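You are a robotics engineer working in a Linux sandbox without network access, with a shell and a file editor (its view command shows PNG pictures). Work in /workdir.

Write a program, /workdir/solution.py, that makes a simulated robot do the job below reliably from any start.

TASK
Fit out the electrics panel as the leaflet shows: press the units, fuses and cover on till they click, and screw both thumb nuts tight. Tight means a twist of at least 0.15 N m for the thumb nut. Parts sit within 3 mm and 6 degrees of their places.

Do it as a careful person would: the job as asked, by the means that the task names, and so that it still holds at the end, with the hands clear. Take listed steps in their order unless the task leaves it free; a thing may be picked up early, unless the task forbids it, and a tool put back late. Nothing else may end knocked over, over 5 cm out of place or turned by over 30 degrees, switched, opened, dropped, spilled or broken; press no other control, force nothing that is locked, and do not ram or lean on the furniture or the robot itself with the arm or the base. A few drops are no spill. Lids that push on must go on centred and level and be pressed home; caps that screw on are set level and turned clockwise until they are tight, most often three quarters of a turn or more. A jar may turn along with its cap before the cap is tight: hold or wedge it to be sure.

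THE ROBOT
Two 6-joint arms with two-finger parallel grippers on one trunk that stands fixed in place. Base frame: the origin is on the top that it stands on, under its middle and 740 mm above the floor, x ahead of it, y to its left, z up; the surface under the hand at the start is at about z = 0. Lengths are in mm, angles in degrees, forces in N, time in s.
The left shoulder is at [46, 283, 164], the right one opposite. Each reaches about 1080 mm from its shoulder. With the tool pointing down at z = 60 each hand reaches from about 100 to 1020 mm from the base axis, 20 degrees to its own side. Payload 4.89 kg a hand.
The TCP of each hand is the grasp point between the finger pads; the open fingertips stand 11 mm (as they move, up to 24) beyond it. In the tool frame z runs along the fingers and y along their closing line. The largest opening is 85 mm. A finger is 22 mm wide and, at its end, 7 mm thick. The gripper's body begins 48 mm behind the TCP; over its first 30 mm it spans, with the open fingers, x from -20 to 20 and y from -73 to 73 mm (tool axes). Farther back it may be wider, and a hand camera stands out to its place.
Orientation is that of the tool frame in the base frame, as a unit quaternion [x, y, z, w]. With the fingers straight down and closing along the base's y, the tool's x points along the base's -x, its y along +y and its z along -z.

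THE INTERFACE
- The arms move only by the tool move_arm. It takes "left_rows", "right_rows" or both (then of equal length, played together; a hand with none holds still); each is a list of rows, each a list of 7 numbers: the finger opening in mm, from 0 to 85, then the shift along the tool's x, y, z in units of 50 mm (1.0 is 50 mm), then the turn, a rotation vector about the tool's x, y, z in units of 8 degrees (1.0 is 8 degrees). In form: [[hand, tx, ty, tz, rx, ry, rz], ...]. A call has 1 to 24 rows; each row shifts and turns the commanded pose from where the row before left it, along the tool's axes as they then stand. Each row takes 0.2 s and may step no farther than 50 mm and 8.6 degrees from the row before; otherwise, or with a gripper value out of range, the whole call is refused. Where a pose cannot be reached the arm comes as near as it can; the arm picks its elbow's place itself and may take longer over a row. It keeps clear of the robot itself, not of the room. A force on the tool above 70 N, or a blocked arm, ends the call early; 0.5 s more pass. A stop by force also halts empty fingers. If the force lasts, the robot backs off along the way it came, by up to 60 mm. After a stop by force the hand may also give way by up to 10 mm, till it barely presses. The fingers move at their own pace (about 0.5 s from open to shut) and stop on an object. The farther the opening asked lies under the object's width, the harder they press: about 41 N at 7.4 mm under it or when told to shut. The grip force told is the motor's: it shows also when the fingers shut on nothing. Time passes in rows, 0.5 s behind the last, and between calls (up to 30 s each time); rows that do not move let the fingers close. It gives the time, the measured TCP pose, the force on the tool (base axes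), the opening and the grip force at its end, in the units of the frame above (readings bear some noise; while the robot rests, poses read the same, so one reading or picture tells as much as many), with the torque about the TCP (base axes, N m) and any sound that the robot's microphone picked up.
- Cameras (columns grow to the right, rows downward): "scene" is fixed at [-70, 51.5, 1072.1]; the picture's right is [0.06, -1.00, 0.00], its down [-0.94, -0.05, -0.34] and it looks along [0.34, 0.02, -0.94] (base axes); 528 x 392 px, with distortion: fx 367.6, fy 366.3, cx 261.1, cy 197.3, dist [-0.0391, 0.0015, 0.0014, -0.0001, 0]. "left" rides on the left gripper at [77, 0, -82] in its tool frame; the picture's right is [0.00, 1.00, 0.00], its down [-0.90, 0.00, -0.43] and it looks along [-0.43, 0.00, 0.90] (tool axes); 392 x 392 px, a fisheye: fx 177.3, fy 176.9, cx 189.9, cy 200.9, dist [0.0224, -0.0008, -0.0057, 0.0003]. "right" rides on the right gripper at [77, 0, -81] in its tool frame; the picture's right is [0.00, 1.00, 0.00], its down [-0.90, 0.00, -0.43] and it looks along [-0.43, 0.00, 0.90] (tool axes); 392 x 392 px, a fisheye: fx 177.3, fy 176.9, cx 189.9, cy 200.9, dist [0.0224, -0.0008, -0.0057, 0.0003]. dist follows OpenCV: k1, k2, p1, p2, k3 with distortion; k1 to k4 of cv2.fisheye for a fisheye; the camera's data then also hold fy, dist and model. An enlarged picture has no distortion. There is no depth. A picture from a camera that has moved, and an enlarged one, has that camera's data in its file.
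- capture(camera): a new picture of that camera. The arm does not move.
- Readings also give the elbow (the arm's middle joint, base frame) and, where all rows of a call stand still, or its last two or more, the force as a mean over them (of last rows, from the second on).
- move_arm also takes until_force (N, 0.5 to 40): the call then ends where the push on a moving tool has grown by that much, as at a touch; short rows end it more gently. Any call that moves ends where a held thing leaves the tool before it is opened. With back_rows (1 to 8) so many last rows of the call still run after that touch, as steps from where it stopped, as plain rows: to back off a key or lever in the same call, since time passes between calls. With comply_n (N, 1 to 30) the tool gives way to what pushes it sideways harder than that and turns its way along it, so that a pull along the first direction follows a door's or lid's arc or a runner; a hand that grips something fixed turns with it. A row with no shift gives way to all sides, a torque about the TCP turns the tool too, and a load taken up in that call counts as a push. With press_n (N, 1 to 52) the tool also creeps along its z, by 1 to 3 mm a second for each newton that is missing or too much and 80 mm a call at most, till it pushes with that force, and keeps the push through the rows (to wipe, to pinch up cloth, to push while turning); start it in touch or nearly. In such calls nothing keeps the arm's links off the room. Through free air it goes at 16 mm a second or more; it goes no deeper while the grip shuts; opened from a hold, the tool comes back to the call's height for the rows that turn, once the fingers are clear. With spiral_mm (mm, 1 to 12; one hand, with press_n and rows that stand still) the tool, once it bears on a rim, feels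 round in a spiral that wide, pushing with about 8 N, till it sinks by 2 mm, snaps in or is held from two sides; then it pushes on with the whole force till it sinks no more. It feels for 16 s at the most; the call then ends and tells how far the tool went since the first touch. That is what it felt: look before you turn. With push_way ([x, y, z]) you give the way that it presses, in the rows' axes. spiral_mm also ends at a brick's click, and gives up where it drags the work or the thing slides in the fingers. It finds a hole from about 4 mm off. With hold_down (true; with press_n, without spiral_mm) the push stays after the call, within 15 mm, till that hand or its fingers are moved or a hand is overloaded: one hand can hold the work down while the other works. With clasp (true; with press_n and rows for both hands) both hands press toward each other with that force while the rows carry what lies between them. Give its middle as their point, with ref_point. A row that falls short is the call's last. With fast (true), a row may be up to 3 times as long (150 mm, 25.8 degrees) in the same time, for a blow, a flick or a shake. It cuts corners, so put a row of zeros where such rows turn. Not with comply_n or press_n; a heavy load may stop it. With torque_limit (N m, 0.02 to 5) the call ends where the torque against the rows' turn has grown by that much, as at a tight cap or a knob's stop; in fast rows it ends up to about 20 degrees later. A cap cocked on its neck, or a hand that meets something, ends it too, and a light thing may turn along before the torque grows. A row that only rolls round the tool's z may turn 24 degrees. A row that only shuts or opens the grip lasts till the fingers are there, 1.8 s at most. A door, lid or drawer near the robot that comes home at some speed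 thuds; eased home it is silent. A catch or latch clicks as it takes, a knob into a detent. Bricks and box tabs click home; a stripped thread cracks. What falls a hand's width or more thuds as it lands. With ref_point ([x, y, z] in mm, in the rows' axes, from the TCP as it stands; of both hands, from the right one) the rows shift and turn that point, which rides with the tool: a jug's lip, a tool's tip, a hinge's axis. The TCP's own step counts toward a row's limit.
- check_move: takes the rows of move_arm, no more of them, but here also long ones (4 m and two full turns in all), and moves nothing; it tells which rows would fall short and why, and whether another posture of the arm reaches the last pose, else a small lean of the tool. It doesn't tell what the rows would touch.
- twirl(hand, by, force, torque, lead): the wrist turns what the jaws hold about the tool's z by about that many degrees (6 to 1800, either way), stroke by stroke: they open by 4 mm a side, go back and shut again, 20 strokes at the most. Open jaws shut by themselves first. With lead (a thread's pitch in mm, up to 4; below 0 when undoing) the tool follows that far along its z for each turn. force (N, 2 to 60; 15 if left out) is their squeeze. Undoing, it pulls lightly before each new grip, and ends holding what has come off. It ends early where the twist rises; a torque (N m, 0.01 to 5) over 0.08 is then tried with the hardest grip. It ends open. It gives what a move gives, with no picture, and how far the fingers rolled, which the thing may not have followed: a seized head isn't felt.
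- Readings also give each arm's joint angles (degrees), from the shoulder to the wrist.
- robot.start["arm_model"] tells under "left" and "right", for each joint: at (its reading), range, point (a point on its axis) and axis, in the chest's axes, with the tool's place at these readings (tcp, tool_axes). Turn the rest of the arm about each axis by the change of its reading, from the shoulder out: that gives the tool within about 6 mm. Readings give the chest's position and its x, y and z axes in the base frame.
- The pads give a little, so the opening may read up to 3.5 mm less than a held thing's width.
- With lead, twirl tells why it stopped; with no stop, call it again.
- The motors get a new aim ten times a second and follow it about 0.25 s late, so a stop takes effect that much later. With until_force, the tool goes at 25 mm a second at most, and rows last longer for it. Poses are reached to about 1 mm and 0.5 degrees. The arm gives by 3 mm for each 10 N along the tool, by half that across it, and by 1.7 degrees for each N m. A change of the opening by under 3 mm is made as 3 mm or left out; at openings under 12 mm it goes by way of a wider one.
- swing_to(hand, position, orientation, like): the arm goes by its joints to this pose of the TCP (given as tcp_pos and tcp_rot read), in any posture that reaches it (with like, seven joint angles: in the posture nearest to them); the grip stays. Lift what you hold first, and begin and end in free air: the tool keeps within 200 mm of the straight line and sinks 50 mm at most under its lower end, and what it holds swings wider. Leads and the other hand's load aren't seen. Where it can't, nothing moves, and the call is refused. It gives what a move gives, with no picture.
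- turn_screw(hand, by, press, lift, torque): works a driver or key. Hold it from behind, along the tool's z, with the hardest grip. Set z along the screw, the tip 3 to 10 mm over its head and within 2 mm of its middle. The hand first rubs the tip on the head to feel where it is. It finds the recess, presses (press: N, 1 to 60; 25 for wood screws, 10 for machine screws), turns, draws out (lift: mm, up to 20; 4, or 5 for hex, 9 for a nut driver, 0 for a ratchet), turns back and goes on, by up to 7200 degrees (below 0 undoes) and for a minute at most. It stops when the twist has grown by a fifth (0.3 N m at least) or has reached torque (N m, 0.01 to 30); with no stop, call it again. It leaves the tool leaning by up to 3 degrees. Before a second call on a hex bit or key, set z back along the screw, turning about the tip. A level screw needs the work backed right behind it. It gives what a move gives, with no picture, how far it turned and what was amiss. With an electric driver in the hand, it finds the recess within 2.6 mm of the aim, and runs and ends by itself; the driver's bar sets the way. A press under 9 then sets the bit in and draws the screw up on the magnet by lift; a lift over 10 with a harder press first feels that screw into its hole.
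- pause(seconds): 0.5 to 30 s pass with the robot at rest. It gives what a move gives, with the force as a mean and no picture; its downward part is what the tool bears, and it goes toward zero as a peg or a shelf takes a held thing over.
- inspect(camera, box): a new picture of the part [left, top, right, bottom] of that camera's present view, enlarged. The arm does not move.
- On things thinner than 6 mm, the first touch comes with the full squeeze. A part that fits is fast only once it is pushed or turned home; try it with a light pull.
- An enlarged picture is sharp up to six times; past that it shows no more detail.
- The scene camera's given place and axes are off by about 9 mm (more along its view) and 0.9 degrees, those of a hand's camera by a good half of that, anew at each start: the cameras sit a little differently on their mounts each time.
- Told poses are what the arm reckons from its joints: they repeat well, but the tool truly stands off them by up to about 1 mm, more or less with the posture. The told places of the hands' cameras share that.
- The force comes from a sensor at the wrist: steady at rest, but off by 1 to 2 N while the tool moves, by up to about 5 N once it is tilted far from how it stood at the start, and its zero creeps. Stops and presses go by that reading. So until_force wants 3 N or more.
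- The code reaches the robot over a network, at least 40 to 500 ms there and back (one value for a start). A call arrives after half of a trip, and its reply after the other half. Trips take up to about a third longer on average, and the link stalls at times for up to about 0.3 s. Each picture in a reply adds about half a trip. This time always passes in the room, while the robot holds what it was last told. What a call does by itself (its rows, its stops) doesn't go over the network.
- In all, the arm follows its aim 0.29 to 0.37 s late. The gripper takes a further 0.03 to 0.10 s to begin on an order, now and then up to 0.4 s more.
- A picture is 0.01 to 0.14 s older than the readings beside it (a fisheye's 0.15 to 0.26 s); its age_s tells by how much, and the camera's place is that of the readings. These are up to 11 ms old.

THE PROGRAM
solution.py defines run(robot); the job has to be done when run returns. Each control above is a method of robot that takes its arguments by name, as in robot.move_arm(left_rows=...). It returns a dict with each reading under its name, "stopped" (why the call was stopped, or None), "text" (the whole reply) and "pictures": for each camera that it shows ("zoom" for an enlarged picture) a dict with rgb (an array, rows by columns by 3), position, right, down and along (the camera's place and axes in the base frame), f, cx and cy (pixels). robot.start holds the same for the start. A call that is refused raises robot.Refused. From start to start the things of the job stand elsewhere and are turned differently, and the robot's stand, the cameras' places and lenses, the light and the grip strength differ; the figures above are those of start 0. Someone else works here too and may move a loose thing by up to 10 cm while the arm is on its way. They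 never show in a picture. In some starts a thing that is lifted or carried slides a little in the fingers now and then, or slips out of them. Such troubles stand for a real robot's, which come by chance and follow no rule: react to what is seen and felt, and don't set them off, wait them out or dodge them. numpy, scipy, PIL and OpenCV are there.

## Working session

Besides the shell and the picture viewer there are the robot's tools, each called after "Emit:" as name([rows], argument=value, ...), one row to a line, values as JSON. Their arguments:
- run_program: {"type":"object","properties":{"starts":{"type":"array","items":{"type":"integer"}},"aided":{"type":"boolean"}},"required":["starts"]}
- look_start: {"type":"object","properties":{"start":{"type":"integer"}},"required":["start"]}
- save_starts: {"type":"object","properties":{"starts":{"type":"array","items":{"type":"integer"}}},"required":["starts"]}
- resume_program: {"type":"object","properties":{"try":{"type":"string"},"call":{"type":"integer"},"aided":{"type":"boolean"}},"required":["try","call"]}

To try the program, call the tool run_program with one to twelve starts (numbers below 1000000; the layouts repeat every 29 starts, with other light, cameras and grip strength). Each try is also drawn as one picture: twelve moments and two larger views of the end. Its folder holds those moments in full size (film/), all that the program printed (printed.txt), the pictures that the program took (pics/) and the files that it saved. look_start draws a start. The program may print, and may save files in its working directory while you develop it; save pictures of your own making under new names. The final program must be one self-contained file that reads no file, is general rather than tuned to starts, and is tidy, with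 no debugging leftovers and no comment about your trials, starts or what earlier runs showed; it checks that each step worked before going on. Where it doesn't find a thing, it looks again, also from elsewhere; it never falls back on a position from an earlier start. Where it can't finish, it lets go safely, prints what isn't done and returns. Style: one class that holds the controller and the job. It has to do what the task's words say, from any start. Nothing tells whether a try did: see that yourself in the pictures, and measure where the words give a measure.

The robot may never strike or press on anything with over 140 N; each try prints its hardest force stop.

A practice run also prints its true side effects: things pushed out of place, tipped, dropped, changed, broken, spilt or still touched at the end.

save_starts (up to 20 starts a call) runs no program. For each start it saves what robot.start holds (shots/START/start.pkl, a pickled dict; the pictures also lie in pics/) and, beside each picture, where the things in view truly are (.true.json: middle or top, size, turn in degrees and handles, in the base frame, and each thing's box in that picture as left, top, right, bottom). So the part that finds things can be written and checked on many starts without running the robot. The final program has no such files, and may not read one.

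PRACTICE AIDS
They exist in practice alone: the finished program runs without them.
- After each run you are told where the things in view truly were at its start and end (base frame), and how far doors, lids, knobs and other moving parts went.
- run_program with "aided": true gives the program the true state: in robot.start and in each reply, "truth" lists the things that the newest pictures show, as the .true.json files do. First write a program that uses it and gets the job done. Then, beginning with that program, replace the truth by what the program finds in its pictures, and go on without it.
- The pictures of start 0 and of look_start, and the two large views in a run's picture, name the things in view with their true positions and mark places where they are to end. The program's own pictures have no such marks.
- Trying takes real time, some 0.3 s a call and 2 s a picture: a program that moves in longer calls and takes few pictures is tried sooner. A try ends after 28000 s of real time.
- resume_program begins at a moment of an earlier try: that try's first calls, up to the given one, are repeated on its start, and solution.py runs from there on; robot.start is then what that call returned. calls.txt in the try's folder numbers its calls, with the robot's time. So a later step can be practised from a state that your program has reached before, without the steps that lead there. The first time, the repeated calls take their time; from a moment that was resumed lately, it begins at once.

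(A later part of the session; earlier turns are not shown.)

```bash
cd /workdir/dev; cat src/a_geom.py src/b_edge.py
```

```text
import itertools
from types import SimpleNamespace as Record

import cv2
import numpy as np
from scipy.optimize import least_squares
from scipy.spatial.transform import Rotation

# ----------------------------------------------------------------------------
# Poses. Lengths are in mm, angles in degrees, poses are 4 x 4 matrices.
# ----------------------------------------------------------------------------

X, Y, Z = np.eye(3)


def unit(v):
    v = np.asarray(v, float)
    return v / np.maximum(np.linalg.norm(v, axis=-1, keepdims=True), 1e-9)


def pose(position=(0, 0, 0), rotation=np.eye(3)):
    T = np.eye(4)
    T[:3, :3], T[:3, 3] = rotation, position
    return T


def turn(vector):
    """The rotation matrix of a rotation vector."""
    return Rotation.from_rotvec(np.radians(vector)).as_matrix()


def turn_of(R):
    """The rotation vector of a rotation matrix."""
    return np.degrees(Rotation.from_matrix(R[..., :3, :3]).as_rotvec())


def angle_between(a, b):
    return np.degrees(np.arccos(np.clip(np.sum(unit(a) * unit(b), -1), -1, 1)))


def frame(position, z, x):
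    """The pose with this z axis whose x axis is nearest to the given one."""
    z = unit(z)
    y = unit(np.cross(z, x))
    return pose(position, np.column_stack([np.cross(y, z), y, z]))


def inverse(T):
    return pose(-T[:3, :3].T @ T[:3, 3], T[:3, :3].T)


def apply(T, points):
    return np.asarray(points, float) @ T[:3, :3].T + T[:3, 3]


def moved(T, shift):
    """T shifted along the axes that it is given in."""
    return pose(T[:3, 3] + shift, T[:3, :3])


def nudged(T, step):
    """T shifted by step[:3] and turned about its own origin by step[3:]."""
    return pose(T[:3, 3] + step[:3], turn(step[3:]) @ T[:3, :3])


def difference(A, B):
    """The step that takes B to A."""
    return np.r_[A[:3, 3] - B[:3, 3], turn_of(A[:3, :3] @ B[:3, :3].T)]


def between(A, B, share):
    return nudged(A, difference(B, A) * share)


def backed(T, distance):
    """The tool's pose that far back along its fingers."""
    return moved(T, -distance * T[:3, 2])


def pointing_down(position, yaw=0.0):
    return pose(position, turn(Z * yaw) @ np.diag([-1.0, 1.0, -1.0]))


# ----------------------------------------------------------------------------
# Shapes. Everything is made of convex solids and of flat marks on them.
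# ----------------------------------------------------------------------------


COLOURS = ("dark", "light", "blue", "red", "orange", "yellow", "green", "mat", "wood")
DIRECTIONS = np.array([[np.sqrt(1 - z * z) * np.cos(2.4 * i), np.sqrt(1 - z * z) * np.sin(2.4 * i), z]
                       for i, z in enumerate(np.linspace(-0.99, 0.99, 100))])


def outline(sides):
    if sides == 4:
        return np.array([[1.0, 1], [-1, 1], [-1, -1], [1, -1]])
    angles = np.arange(sides) * 2 * np.pi / sides
    return np.column_stack([np.cos(angles), np.sin(angles)])


def solid(colour, rings, at=(0, 0), sides=4, rounding=0.0):
    """A convex solid through level rings (z, size along x, size along y), bottom to top."""
    low, high = rings[0][0] + rounding, rings[-1][0] - rounding
    corners = np.array([
        np.c_[at + outline(sides) * (np.array(size) / 2 - rounding), np.full(sides, np.clip(z, low, high))]
        for z, *size in rings])
    walls = unit(np.cross(np.roll(corners, -1, 1)[:-1] - corners[:-1], corners[1:] - corners[:-1]))
    normals = np.vstack([walls.reshape(-1, 3), -Z, Z])
    offsets = (corners.reshape(-1, 3) @ normals.T).max(0) + rounding
    return Record(colour=colour, corners=corners, walls=walls, rounding=rounding, normals=normals, offsets=offsets)


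def box(colour, size, z, at=(0, 0), rounding=0.0):
    return solid(colour, [(z[0], *size), (z[1], *size)], at, 4, rounding)


def drum(colour, diameter, z, at=(0, 0), rounding=0.0, sides=20):
    return solid(colour, [(z[0], diameter, diameter), (z[1], diameter, diameter)], at, sides, rounding)


def mark(size, z, at=(0, 0), sides=4, facing=1, colour=None):
    """A label or the rim of a hole on a level face."""
    return Record(corners=np.c_[at + outline(sides) * np.array(size) / 2, np.full(sides, z)],
                  normal=Z * facing, colour=colour)


def placed(solids, T):
    """The solids as they stand at T."""
    R = T[:3, :3]
    return [Record(colour=s.colour, corners=apply(T, s.corners), walls=s.walls @ R.T, rounding=s.rounding,
                   normals=s.normals @ R.T, offsets=s.offsets + s.normals @ R.T @ T[:3, 3]) for s in solids]


def gaps(points, solids):
    """How far each point is at least from the nearest solid; below 0 inside one."""
    if not solids:
        return np.full(points.shape[:-1], np.inf)
    firsts = np.cumsum([0] + [len(s.offsets) for s in solids[:-1]])
    heights = points @ np.vstack([s.normals for s in solids]).T - np.concatenate([s.offsets for s in solids])
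    return np.maximum.reduceat(heights, firsts, axis=-1).min(-1)


def separation(solids, poses, others):
    """For each pose of the solids: how far they are at least from the others."""
    def beyond(faces, T, bodies):
        normals, corners = np.vstack([s.normals for s in faces]), [s.corners.reshape(-1, 3) for s in bodies]
        rise = np.float32(normals @ T[:, :3]) @ np.float32(np.c_[np.vstack(corners), np.ones(sum(map(len, corners)))].T)
        rise = np.minimum.reduceat(rise, np.cumsum([0] + [len(c) for c in corners[:-1]]), axis=2)
        rise -= np.concatenate([s.offsets for s in faces])[:, None] + [s.rounding for s in bodies]
        return np.maximum.reduceat(rise, np.cumsum([0] + [len(s.offsets) for s in faces[:-1]]), axis=1)

    if not others or not len(poses):
        return np.full(len(poses), np.inf)
    return np.concatenate([np.maximum(beyond(others, T, solids), beyond(solids, np.linalg.inv(T), others).swapaxes(1, 2)).min((1, 2))
                           for T in np.array_split(poses, len(poses) // 300 + 1)])


def heights(points, solids):
    """How high the level tops of the solids are under the points; the table's is 0."""
    result = np.zeros(points.shape[:-1])
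    for s in solids:
        top = s.corners[..., 2].max() + s.rounding
        if top > 0 and s.normals[:, 2].max() > 0.99:
            upright = np.abs(s.normals[:, 2]) < 0.5
            over = (points[..., :2] @ s.normals[upright, :2].T < s.offsets[upright] - 0.7).all(-1)
            result = np.maximum(result, over * top)
    return result


def hidden(points, eye, solids, margin=-0.3):
    """Which points the solids, grown by the margin, hide from the eye."""
    result = np.zeros(len(points), bool)
    rays = eye - points
    for s in solids:
        rate = rays @ s.normals.T
        rate = np.where(np.abs(rate) < 1e-9, 1e-9, rate)
        cross = (s.offsets + margin - 0.35 * s.rounding - points @ s.normals.T) / rate
        enter = np.where(rate < 0, cross, 0).max(1)
        result |= np.maximum(enter, 0) < np.where(rate > 0, cross, 1).min(1).clip(None, 1)
    return result


def edges_of(solids, marks, step):
    """Points along all edges, with the way of the edge and the normals of the faces that meet there."""
    lines = []
    for s in solids:
        rings, sides = s.corners.shape[:2]
        faces = np.concatenate([np.tile(s.normals[-2], (1, sides, 1)), s.walls, np.tile(s.normals[-1], (1, sides, 1))])
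        for r, k in itertools.product(range(rings), range(sides)):
            start = s.corners[r, k]
            lines.append((start, s.corners[r, (k + 1) % sides], faces[r, k], faces[r + 1, k], s.rounding))
            if r + 1 < rings:
                lines.append((start, s.corners[r + 1, k], s.walls[r, k - 1], s.walls[r, k], s.rounding))
    for m in marks:
        lines += [(a, b, m.normal, m.normal, 0.0) for a, b in zip(m.corners, np.roll(m.corners, -1, 0))]
    rows = []
    for a, b, n1, n2, rounding in lines:
        count = max(1, int(np.linalg.norm(b - a) / step + 0.37))
        rows += [(a + (b - a) * (i + 0.5) / count, (b - a) / count, n1, n2, rounding) for i in range(count)]
    points, pieces, n1, n2, rounding = (np.array(column) for column in zip(*rows))
    bend = np.sum(n1 * n2, 1)
    return Record(points=points, ways=unit(pieces), lengths=np.linalg.norm(pieces, axis=1), n1=n1, n2=n2, rounding=rounding,
                  flat=bend > 0.9999, smooth=(bend > 0.9) & (bend <= 0.9999))


def edge_trust(edges, rays):
    """How much each edge counts when seen along the rays (0 if it does not show), and whether it is an outline."""
    d1, d2 = np.sum(edges.n1 * rays, -1), np.sum(edges.n2 * rays, -1)
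    rim = (d1 > 0) != (d2 > 0)
    crease = (~edges.smooth & (np.minimum(d1, d2) > 0.15)) * 0.5 / (1 + edges.rounding) ** 2
    return np.where(edges.flat, d1 > 0.25, np.maximum(rim, crease)), rim


def sketch_of(solids, marks, step):
    """Edge points with the length that each stands for, seen from each of the DIRECTIONS."""
    e = edges_of(solids, marks, step)
    points = e.points + e.rounding[:, None] * unit(e.n1 + e.n2)
    lengths = np.array([edge_trust(e, way)[0] * ~hidden(points, 1000 * way, solids) * np.linalg.norm(np.cross(e.ways, way), axis=1)
                        for way in DIRECTIONS]) * e.lengths
    used = lengths.any(0)
    return Record(points=np.float32(points[used]), ways=np.float32(e.ways[used]), lengths=np.float32(lengths[:, used]),
                  usual=lengths.sum(1).mean())


def skin_of(solids, marks, step):
    """Patches all over the outside, with their areas and colours and the directions that each can be seen from."""
    rows = []
    for s in solids:
        ends = [np.broadcast_to(ring.mean(0), ring.shape) for ring in s.corners[[0, -1]]]
        rings, sides = np.array([ends[0], *s.corners, ends[1]]), s.corners.shape[1]
        faces = [np.tile(s.normals[-2], (sides, 1)), *s.walls, np.tile(s.normals[-1], (sides, 1))]
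        for r, k in itertools.product(range(len(faces)), range(sides)):
            a, b, c, d = rings[r, k - 1], rings[r, k], rings[r + 1, k - 1], rings[r + 1, k]
            up = int(np.linalg.norm(c + d - a - b) / 2 / step) + 1
            for share in (np.arange(up) + 0.5) / up:
                left, right = a + (c - a) * share, b + (d - b) * share
                across = int(np.linalg.norm(right - left) / step) + 1
                area = np.linalg.norm(np.cross(right - left, c + d - a - b)) / (2 * up * across)
                rows += [(left + (right - left) * (i + 0.5) / across + s.rounding * faces[r][k - 1], faces[r][k - 1],
                          area * (1 + s.rounding / 10), COLOURS.index(s.colour)) for i in range(across)]
    points, normals, areas, colours = (np.array(column) for column in zip(*rows))
    for m in marks:
        inside = np.all(np.abs(points - m.corners.mean(0)) < np.ptp(m.corners, axis=0) / 2 + 0.1 * Z, axis=1)
        colours[inside] = COLOURS.index(m.colour)
    outside = gaps(points + 0.2 * normals, solids) > 0.1
    points, normals, areas, colours = points[outside], normals[outside], areas[outside], colours[outside]
    seen = [~hidden(points + 0.2 * normals, 1000 * way, solids, 0.0) for way in DIRECTIONS]
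    return Record(points=points.astype(np.float32), facing=(normals * areas[:, None]).astype(np.float32),
                  colours=colours, seen=np.array(seen, np.float32))


def shape(solids, marks=(), step=2.5, patch=None, centred=False):
    """Solids and marks with their edges and, given a patch size, their skin. A centred one is lowered by half its height."""
    if centred:
        lowering = pose(-Z * max(s.corners[..., 2].max() + s.rounding for s in solids) / 2)
        solids = placed(solids, lowering)
        marks = [Record(**{**vars(m), "corners": apply(lowering, m.corners)}) for m in marks]
    edges = edges_of(solids, marks, step)
    hull = np.vstack([s.corners.reshape(-1, 3) + s.rounding * way for s in solids for way in (*np.eye(3), *-np.eye(3))])
    return Record(solids=list(solids), edges=edges, skin=patch and skin_of(solids, marks, patch),
                  sketch=patch and sketch_of(solids, marks, patch),
                  hull=np.unique(hull.round(2), axis=0), size=np.ptp(hull, axis=0))

# ----------------------------------------------------------------------------
# Fitting shapes to the edges in pictures. A view is an enlarged picture with
# its camera's pose, its lens and the solids that may hide something in it.
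# ----------------------------------------------------------------------------


def project(view, points):
    v = (points - view.camera[:3, 3]) @ view.camera[:3, :3]
    return view.centre + view.f * v[..., :2] / np.maximum(v[..., 2:], 1.0)


def sample(image, uv):
    """The image at the pixel positions uv (rows x columns x 2)."""
    return cv2.remap(image, uv.astype(np.float32), None, cv2.INTER_LINEAR, borderMode=cv2.BORDER_REPLICATE)


def in_picture(view, uv, border=4):
    return np.all((uv > border) & (uv < np.array(view.rgb.shape[1::-1]) - 1 - border), -1)


def tone(view, blur):
    """The picture, blurred, on a scale that evens out edges in bright and in dark places."""
    if blur not in view.tones:
        view.tones[blur] = np.log(cv2.GaussianBlur(view.rgb.astype(np.float32), (0, 0), blur) + 25)
    return view.tones[blur]


def visible_edges(model, T, view):
    """The edge points of the model at T that the view shows, and how their pixels move with them."""
    e, eye = model.edges, apply(inverse(T), view.camera[:3, 3])
    rays = unit(eye - e.points)
    trust, rim = edge_trust(e, rays)
    keep = np.flatnonzero(trust)
    rim, middle = rim[keep], unit(e.n1[keep] + e.n2[keep])
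    across = unit(np.cross(e.ways[keep], rays[keep]))
    across *= np.where(np.sum(across * middle, 1) < 0, -1.0, 1.0)[:, None]
    points = e.points[keep] + e.rounding[keep, None] * np.where(rim[:, None], across, middle)
    world = apply(T, points)
    uv = project(view, world)
    seen = in_picture(view, uv) & ~hidden(points, eye, model.solids)
    seen[seen] = ~hidden(world[seen], view.camera[:3, 3], view.screens, 0.5)
    keep, rim, world, uv, across = keep[seen], rim[seen], world[seen], uv[seen], across[seen] @ T[:3, :3].T
    along = unit(project(view, world + 0.1 * e.ways[keep] @ T[:3, :3].T) - uv)
    normal = along[:, ::-1] * [1, -1]
    normal *= np.where(np.sum(normal * (project(view, world + 0.1 * across) - uv), 1) < 0, -1.0, 1.0)[:, None]
    depth = (world - view.camera[:3, 3]) @ view.camera[:3, 2]
    slope = np.c_[normal, -np.sum(normal * (uv - view.centre), 1) / view.f] @ view.camera[:3, :3].T
    return Record(index=keep, rim=rim, world=world, uv=uv, along=along, normal=normal, slope=slope,
                  scale=view.f / depth, trust=trust[keep])


def match_edges(model, T, view, reach):
    """Adds to the visible edges how far (mm) the picture's nearest edge lies from each, and how clear it is."""
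    m = visible_edges(model, T, view)
    m.offset = m.clear = np.zeros(len(m.uv))
    if not len(m.uv):
        return m
    half = 12
    pitch = max(0.6, reach * np.median(m.scale) / half)
    blur = 0.8 if pitch < 1.1 else 1.4 if pitch < 2.2 else 2.4
    steps = np.arange(-half - 2, half + 3) * pitch
    line = m.uv[:, None] + steps[:, None] * m.normal[:, None]
    lanes = [sample(tone(view, blur), line + side * 2 * blur * m.along[:, None]) for side in (-1, 0, 1)]
    profile = sum(lanes) / 3
    rise = np.linalg.norm(profile[:, 2:] - profile[:, :-2], axis=2) / (2 * pitch)
    drift = np.linalg.norm(lanes[2] - lanes[0], axis=2)[:, 1:-1] / (4 * blur)
    strength = np.maximum(rise - drift, 0) * blur
    clear = strength ** 2 / (strength ** 2 + 0.025 ** 2)
    peak = (rise[:, 1:-1] >= rise[:, :-2]) & (rise[:, 1:-1] >= rise[:, 2:])
    near = np.exp(-2 * (steps[2:-2] / (reach * m.scale[:, None])) ** 2)
    merit = peak * near * clear[:, 1:-1] * strength[:, 1:-1] ** 0.3
    best, rows = merit.argmax(1), np.arange(len(m.uv))
    a, b, c = (rise[rows, best + i] for i in range(3))
    fraction = np.clip(0.5 * (a - c) / np.minimum(a - 2 * b + c, -1e-9), -0.5, 0.5)
    m.offset = (steps[best + 2] + fraction * pitch) / m.scale
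    m.clear = clear[rows, best + 1] * (merit[rows, best] > 0)
    return m


def edge_rows(m, centre):
    """How the matched offsets change with a step (shift, and turn about the centre) of the model."""
    return np.c_[m.slope, np.radians(np.cross(m.world - centre, m.slope))]


def edge_weights(m, residual, width):
    return m.trust * m.clear / (1 + (residual / width) ** 2) ** 2


def fit_edges(model, T, views, reaches, play=0.4, slack=(10,) * 6, axes=np.eye(3)):
    """Moves the model from T onto the edges in the views. Each view may be off by about the play (mm).

    The slack tells how far T may be off, in shifts along and turns about the axes.
    Returns the pose and the share of its outline that the views bear out.
    """
    start, shifts = T, np.zeros((len(views), 3))
    axes = np.kron(np.eye(2), axes)
    hold = np.diag(np.r_[np.zeros(6), np.full(shifts.size, 1 / play ** 2)])
    hold[:6, :6] = axes @ np.diag(1 / np.square(slack)) @ axes.T
    for reach in reaches:
        matches = [match_edges(model, moved(T, shift), view, reach) for view, shift in zip(views, shifts)]
        m = Record(**{key: np.concatenate([vars(one)[key] for one in matches])
                      for key in ("offset", "clear", "trust", "rim")})
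        rows = np.vstack([np.c_[edge_rows(one, T[:3, 3]), np.kron(which, one.slope)]
                          for one, which in zip(matches, np.eye(len(views)))])
        strain, step = np.r_[difference(T, start), shifts.ravel()], np.zeros(len(hold))
        for width in (reach / 1.5, reach / 2.5, reach / 3.5):
            weighted = rows.T * edge_weights(m, m.offset - rows @ step, width) * 3 / reach ** 2
            step = np.linalg.solve(weighted @ rows + hold, weighted @ m.offset - hold @ strain)
        T, shifts = nudged(T, step[:6]), shifts + step[6:].reshape(-1, 3)
    borne = m.clear / (1 + ((m.offset - rows @ step) / (0.4 * reach)) ** 2)
    return T, np.sum(borne * m.trust) / (np.sum(m.trust) + 3)
```

```bash
cd /workdir/dev; cat src/c_arm.py src/d_things.py
```

```text
# ----------------------------------------------------------------------------
# The robot's build. The right arm is the mirror image of the left one.
# ----------------------------------------------------------------------------

HANDS = ("left", "right")
OTHER = {"left": "right", "right": "left"}
SIDE = {"left": 1.0, "right": -1.0}
ARM_BASE = np.array([60.0, 420.0, 163.9])
UPPER_ARM, FOREARM, WRIST_ASIDE, WRIST_AHEAD, HAND_LENGTH = 425.0, 392.0, 134.0, 100.0, 242.0
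JOINT_RANGE = np.array([[-166, 166], [-90, 108], [14, 160], [-62, 269], [12, 166], [-171, 171]], float)
JOINT_SWING = np.array([12.0, 12.0, 8.0, 5.0, 4.0, 3.0])  # mm that a degree of each joint moves the hand
FIXED_BALLS, TRUNK_BALLS, WRIST_BALLS = 7, 16, 32  # where base and shoulder end, the upper arm ends, the wrist begins
LEAST_REACH = 120.0  # with the wrist nearer to the base's axis the arm may flip over
RESTING = np.array([-32.0, -15.0, 105.0, 90.0, 90.0, 0.0])
STOWED = np.array([122.0, -15.0, 50.0, 35.0, 90.0, 60.0])
ROOM = [box("mat", (3000, 3000), (-50, 0)), box("light", (3000, 100), (0, 2000), (0, 800)),
        box("light", (100, 3000), (0, 2000), (830, 0))]
UNSEEN = [box("dark", (800, 1400), (0, 160), (600, 0)), box("dark", (500, 1000), (0, 275), (750, 0))]
STAND = ([drum("dark", 112, (0, 60), sides=12), drum("dark", 90, (60, 85), sides=12),
          box("dark", (224, 56), (82, 105), (-38, 0)), box("dark", (170, 140), (780, 950), (-120, 0))]
         + placed([drum("dark", 40, (0, 760), sides=8)], frame((8, 0, 100), (-0.28, 0, 1), X))
         + [solid("dark", rings, ARM_BASE[:2] * [1, s], 16) for s in (1, -1)
            for rings in ([(0, 154, 154), (20, 154, 154), (60, 124, 124)], [(0, 124, 124), (235, 124, 124)])])


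def arm_links(hand, joints):
    """For rows of joint angles: the tool's poses, and the arm's links as (start, end, radius, number of balls)."""
    q1, q2, q3, q4, q5, q6 = np.radians(np.atleast_2d(joints)).T[..., None]
    s = SIDE[hand]
    base = ARM_BASE * [1, s, 1] + 0 * q1
    out, aside = np.cos(q1) * X - s * np.sin(q1) * Y, -np.sin(q1) * X - s * np.cos(q1) * Y
    elbow = base + UPPER_ARM * (np.sin(q2) * out + np.cos(q2) * Z)
    wrist1 = elbow + FOREARM * (np.sin(q2 + q3) * out + np.cos(q2 + q3) * Z)
    pitch = q2 + q3 - q4
    ahead, up = np.cos(pitch) * out - np.sin(pitch) * Z, np.sin(pitch) * out + np.cos(pitch) * Z
    wrist2 = wrist1 + WRIST_ASIDE * aside
    wrist3 = wrist2 + WRIST_AHEAD * ahead
    z = np.cos(q5) * aside - np.sin(q5) * up
    x = s * np.sin(q6) * np.cross(z, ahead) - np.cos(q6) * ahead
    tools = np.tile(np.eye(4), (len(z), 1, 1))
    tools[:, :3] = np.stack([x, np.cross(z, x), z, wrist3 + HAND_LENGTH * z], -1)
    links = [(base - 150 * Z, base + 15 * Z, 68, 4), (base + 70 * aside, base + 150 * aside, 66, 3),
             (base + 138 * aside, elbow + 138 * aside, 52, 9), (elbow, elbow + 150 * aside, 66, 4),
             (elbow, wrist1, 47, 9), (wrist1 - 15 * aside, wrist1 + 70 * aside, 46, 3),
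             (wrist2 - 20 * ahead, wrist2 + 50 * ahead, 46, 3), (wrist3 - 20 * z, wrist3 + 100 * z, 46, 4)]
    return tools, links


def wrist_reach(joints):
    _, q2, q3, q4, _, _ = np.radians(joints).T
    return UPPER_ARM * np.sin(q2) + FOREARM * np.sin(q2 + q3) + WRIST_AHEAD * np.cos(q2 + q3 - q4)


def solve_arm(hand, T):
    """The joint angles that put the tool at T, elbow up; None if there are none within their ranges."""
    mirror = np.array([1, SIDE[hand], 1])
    x, z = T[:3, 0] * mirror, T[:3, 2] * mirror
    wrist3 = T[:3, 3] * mirror - HAND_LENGTH * z - ARM_BASE
    radius = np.hypot(*wrist3[:2])
    if radius < np.hypot(WRIST_ASIDE, LEAST_REACH):
        return None
    bearing = np.arctan2(wrist3[1], wrist3[0]) + np.arcsin(WRIST_ASIDE / radius)
    out, aside = np.array([np.cos(bearing), np.sin(bearing), 0]), np.array([np.sin(bearing), -np.cos(bearing), 0])
    q5 = np.arccos(np.clip(z @ aside, -0.9999, 0.9999))
    up = (np.cos(q5) * aside - z) / np.sin(q5)
    pitch = np.arctan2(up @ out, up[2])
    ahead = np.cos(pitch) * out - np.sin(pitch) * Z
    wrist1 = wrist3 - WRIST_AHEAD * ahead
    u, v = wrist1 @ out, wrist1[2]
    bend = (u * u + v * v - UPPER_ARM ** 2 - FOREARM ** 2) / (2 * UPPER_ARM * FOREARM)
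    if abs(bend) > 1:
        return None
    q3 = np.arccos(bend)
    q2 = np.arctan2(u, v) - np.arctan2(FOREARM * np.sin(q3), UPPER_ARM + FOREARM * bend)
    q6 = np.arctan2(x @ np.cross(z, ahead), -x @ ahead)
    middle = JOINT_RANGE.mean(1)
    q = (np.degrees([-bearing, q2, q3, q2 + q3 - pitch, q5, q6]) - middle + 180) % 360 - 180 + middle
    return q if np.all((q >= JOINT_RANGE[:, 0]) & (q <= JOINT_RANGE[:, 1])) else None


def tip_reach(opening):
    """How far the fingertips stand beyond the TCP; they move on an arc."""
    return np.sqrt(57.15 ** 2 - (opening / 2 - 4.93) ** 2) - 32.75


def beam(start, end, width, thickness):
    """A link of the gripper between two points (y, z) of the tool frame."""
    a, b = np.r_[0, start], np.r_[0, end]
    return placed([box("dark", (width, thickness), (-thickness / 2, np.linalg.norm(b - a) + thickness / 2))],
                  frame(a, b - a, X))[0]


def gripper(opening):
    """The solids of a hand in its tool frame, the two pads first."""
    inner, tip = opening / 2, tip_reach(opening)
    pivot = np.array([inner + 7.5, tip - 44.5])
    swing = np.radians(46) * (1 - opening / 85)
    knuckle = np.array([30.6 + 32 * np.cos(swing - 0.13), -84 + 32 * np.sin(swing - 0.13)])
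    pads, rest = [], []
    for s in (1, -1):
        pads.append(box("light", (22, 7.4), (tip - 37.5, tip), (0, s * (inner + 3.7))))
        rest += [box("dark", (16, 8), (tip - 40, tip - 5), (0, s * (inner + 10.5))),
                 beam(pivot * [s, 1], (pivot + [18, -6.5]) * [s, 1], 28, 12),
                 beam((13.2 * s, -78), pivot * [s, 1], 39, 12),
                 beam((pivot + [18, -6.5]) * [s, 1], knuckle * [s, 1], 28, 13)]
    rest += [solid("dark", [(-100, 75, 85), (-63, 36, 62)]), drum("dark", 84, (-200, -100), sides=12),
             box("dark", (18, 35), (-128, -82), (-45, 0)), box("dark", (66, 30), (-122, -80), (68, 0))]
    return pads + rest


def fingers(opening, width=None):
    """The pads and their carriers; given a width, the pads fill the room that they sweep in shutting to it."""
    solids = gripper(opening)
    if width is not None:
        span, tip = (opening - width) / 2 + 7.4, tip_reach(width)
        solids[:2] = [box("light", (22, span), (tip - 37.5, tip), (0, s * (width + span) / 2)) for s in (1, -1)]
    return solids


def hand_balls(opening):
    """Balls (x, y, z, radius) that wrap a hand."""
    inner, tip = opening / 2, tip_reach(opening)
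    fingers = [(0, s * y, z, r) for s in (1, -1)
               for y, z, r in [(inner + 6, tip - 10, 16), (inner + 15, tip - 40, 24), (inner / 2 + 30, -70, 28)]]
    return np.array(fingers + [(0, 0, -100, 48), (-45, 0, -98, 34), (82, 0, -98, 30), (50, 0, -115, 25)])


def arm_balls(hand, joints, extra):
    """For rows of joint angles: the middles and the radii of balls that wrap the arm and the extra ones on its tool."""
    tools, links = arm_links(hand, joints)
    middles = [np.linspace(start, end, count, axis=1) for start, end, _, count in links]
    middles.append(extra[:, :3] @ tools[:, :3, :3].transpose(0, 2, 1) + tools[:, None, :3, 3])
    return np.concatenate(middles, 1), np.concatenate([np.full(count, r) for *_, r, count in links] + [extra[:, 3]])


def shaded(points, eye, middles, radii):
    """Which points the balls hide from the eye."""
    rays = points - eye
    shares = np.clip(rays @ (middles - eye).T / np.sum(rays ** 2, 1)[:, None], 0, 1)
    return (np.linalg.norm(eye + shares[..., None] * rays[:, None] - middles, axis=2) < radii).any(1)


def camera_pose(picture):
    return frame(picture["position"], picture["along"], picture["right"])


def fisheye_pixel(lens, ray):
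    angle = np.arctan2(np.hypot(*ray[:2]), ray[2])
    radius = angle * (1 + sum(k * angle ** (2 * i + 2) for i, k in enumerate(lens["dist"])))
    return np.array([lens["cx"], lens["cy"]]) + radius * unit(ray[:2]) * [lens["f"], lens["fy"]]


# ----------------------------------------------------------------------------
# The things of the job. The panel's frame lies on the table under its middle,
# x toward the leaflet. A part's frame has z up and x across as it is fitted.
# ----------------------------------------------------------------------------

BOARD_TOP, PANEL_TOP, SOCKET_TOP, BLOCK_TOP, TRAY_TOP, STUD_TOP = 12.0, 32.0, 44.0, 46.0, 54.0, 140.0
SOCKETS = {"ignition unit": ((58, -85), (14.2, 30.2)), "regulator": ((4, -85), (16.2, 20.2)),
           "flasher": ((-52, -105), (11.2, 16.2)), "relay": ((-52, -40), (20.2, 20.2))}
SLOTS = {"red": (-48, 108), "blue": (-48, 84), "yellow": (-48, 60), "green": (-48, 36)}
BLOCK, TRAY = (-48, 72), (50, 55)
STUDS = [(50, 126), (50, -16)]
PLUG_LENGTH, BLADE_LENGTH = 9.0, 7.0

PANEL = shape(
    [box("light", np.add(hole, 10.2), (PANEL_TOP, SOCKET_TOP), at) for at, hole in SOCKETS.values()]
    + [box("light", (28, 98.2), (37.5, BLOCK_TOP), BLOCK), box("light", (38, 108), (PANEL_TOP, 37.5), BLOCK),
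       box("dark", (54.2, 121.2), (PANEL_TOP, TRAY_TOP), TRAY)]
    + [drum("light", 6.2, (PANEL_TOP + 12, STUD_TOP), at, sides=16) for at in STUDS],
    [mark(hole, SOCKET_TOP, at, colour="dark") for at, hole in SOCKETS.values()]
    + [mark((47.8, 114.8), TRAY_TOP, TRAY, colour="dark")]
    + [mark((14.8, 2.2), BLOCK_TOP, at, colour="dark") for at in SLOTS.values()]
    + [mark((11.5, 17.5), PANEL_TOP, (-76, at[1]), colour=colour) for colour, at in SLOTS.items()]
    + [mark((9.6, 9.6), 33.7, (x, y), 12, colour="light") for x in (80, -80) for y in (130, -130)], patch=4)
BOARD = ([box("red", (190, 290), (BOARD_TOP, PANEL_TOP - 1)), box("dark", (182, 282), (BOARD_TOP, PANEL_TOP)), box("wood", (310, 740), (0, BOARD_TOP), (-20, 0)),
          box("wood", (32, 160), (BOARD_TOP, 20), (-140, 262))]
         + [box(colour, (13, 19), (BOARD_TOP, PANEL_TOP + 0.1), (-76, at[1])) for colour, at in SLOTS.items()]
         + [box("wood", (40, 8), (BOARD_TOP, 22), (-15, y)) for y in (222, 302)]
         + [box("wood", np.add(SOCKETS[name][1], 14), (BOARD_TOP, 22), at) for name, at in
            zip(SOCKETS, [(75, -225), (75, -320), (-20, -320), (-20, -225)])])
PLATE = shape([box("dark", (178, 278), (PANEL_TOP - 1, PANEL_TOP))], patch=14)
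LEAFLET_FOOT, LEAFLET = (shape(placed([box("light", (length, 420), (-3, 0), (length / 2, 0))], pose(Z * 2, turn(Y * -54))), patch=12)
                         for length in (60, 325))
BASKET = shape([solid("orange", [(0, 280, 210), (85, 300, 230)]), box("blue", (190, 150), (0, 120))], patch=16)


def plug(name):
    size = np.subtract(SOCKETS[name][1], 0.2)
    return solid("dark", [(0, *(size - 2)), (2, *size), (PLUG_LENGTH + 0.5, *size)])


def fuse(colour):
    return ([box(colour, (19, 4.7), (BLADE_LENGTH, 17.5)), box(colour, (18.8, 6), (17, 19.3))]
            + [box("light", (5.4, 0.6), (0, BLADE_LENGTH + 0.5), (x, 0)) for x in (4.6, -4.6)])


SHAPES = {
    "ignition unit": shape([box("blue", (24.2, 62.1), (9, 51), rounding=3.2), plug("ignition unit")],
                           [mark((17, 55), 51, colour="dark")], 2.5, 5, True),
    "regulator": shape([box("light", (26, 46), (9, 33)), plug("regulator")]
                       + [box("light", (26, 2.2), (32.5, 43), (0, 6.25 * (i - 3.5))) for i in range(8)], (), 2.5, 5.3, True),
    "flasher": shape([solid("orange", [(14, 30, 30), (40, 30, 30), (43, 25.8, 25.8)], sides=20),
                      drum("dark", 29.9, (9, 14)), plug("flasher")], (), 2.3, 5, True),
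    "relay": shape([box("dark", (28, 28), (9, 37), rounding=2), plug("relay")], (), 2, 3.5, True),
    **{colour + " fuse": shape(fuse(colour), (), 1.2, 2.2, True) for colour in SLOTS},
    "cover": shape([box("dark", (35, 105), (0, 25.7))], [mark((28.6, 98.6), 0, facing=-1, colour="dark")], 3.5, 6, True),
    "battery": shape([box("light", (46, 113), (0, 72.9)), box("blue", (46, 113), (72, 85), rounding=1),
                      box("red", (10, 13), (84, 91), (-16.5, 47)), box("dark", (10, 13), (84, 91), (-16.5, -47))],
                     (), 4, 9, True),
    "clamp bar": shape([box("light", (18.2, 164), (0, 8))],
                       [mark((6.5, 6.5), z, (0, y), 12, way, "dark") for y in (71, -71) for z, way in ((8, 1), (0, -1))], 4, 5, True),
    "thumb nut": shape([drum("dark", 23, (4, 14), sides=16), drum("dark", 13.5, (0, 4.5), sides=16)],
                       [mark((6.6, 6.6), z, sides=12, facing=way, colour="dark") for z, way in ((14, 1), (0, -1))], 1.7, 3.5, True),
}


def new_parts():
    """The parts in the leaflet's order. Each has the spot of the panel that its underside goes to, in how many
    turned positions it fits there, and the pairs of faces that it can be held by."""
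    def part(name, spot, height, turns, *holds):
        model = SHAPES[name]
        middles = np.linspace(-1, 1, int(model.size.max() / np.sort(model.size)[1] + 0.8) + 2)[1:-1]
        long = np.eye(3)[model.size.argmax()] * model.size.max() / 2
        balls = middles[:, None] * long * 1.3
        radius = np.linalg.norm(model.hull[:, None] - balls, axis=2).min(1).max()
        return Record(name=name, shape=model, radius=np.linalg.norm(model.hull, axis=1).max(), holds=holds,
                      balls=np.c_[balls, np.full(len(balls), radius)], pose=None, hand=None, in_hand=None, fitted=False,
                      seat=pose((*spot, height + model.size[2] / 2)), turns=[pose(rotation=turn(Z * a)) for a in range(0, 360, 360 // turns)])

    def hold(bearing, width, breadth, low, high):
        return Record(axis=turn(Z * bearing) @ X, width=width, breadth=breadth, low=low, high=high)

    plugged, spots = SOCKET_TOP - PLUG_LENGTH, {name: spot for name, (spot, _) in SOCKETS.items()}
    return [part("ignition unit", spots["ignition unit"], plugged, 2, hold(0, 24, 56, 12, 49), hold(90, 62, 18, 12, 49)),
            part("regulator", spots["regulator"], plugged, 2, hold(0, 26, 46, 9, 43), hold(90, 46, 26, 9, 43)),
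            part("flasher", spots["flasher"], plugged, 2, hold(0, 30, 0, 9, 40)),
            part("relay", spots["relay"], plugged, 4, hold(0, 28, 24, 11, 35), hold(90, 28, 24, 11, 35)),
            *[part(colour + " fuse", spot, BLOCK_TOP - BLADE_LENGTH, 2, hold(90, 6, 19, 7, 19.3), hold(0, 19, 4.7, 7, 19.3))
              for colour, spot in SLOTS.items()],
            part("cover", BLOCK, 37.5, 2, hold(0, 35, 105, 0, 25.5)),
            part("battery", TRAY, PANEL_TOP, 1, hold(0, 46, 113, 0, 85)),
            part("clamp bar", TRAY, PANEL_TOP + 85, 2, hold(0, 18, 164, 0, 8)),
            *[part("thumb nut", spot, PANEL_TOP + 93, 24, hold(0, 23, 0, 4, 14)) for spot in STUDS]]


def distinct(part, poses):
    """Leaves out the poses that are much like an earlier one."""
    kept, turns = [], np.array(part.turns)
    for T in poses:
        if all(np.linalg.norm(turn_of(inverse(other) @ T @ turns), axis=1).min() > 14 for other in kept):
            kept.append(T)
    return kept


PANEL_SPOTS = [(0, -80, 40), (-10, 72, 40)]
FIRST_SURVEY = [("left", (450, 100)), ("left", (450, 330)), ("left", (320, 260)), ("right", (450, -170)),
                ("right", (450, -400)), ("right", (320, -330)), ("right", (200, -100)), ("right", (210, 170))]
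```

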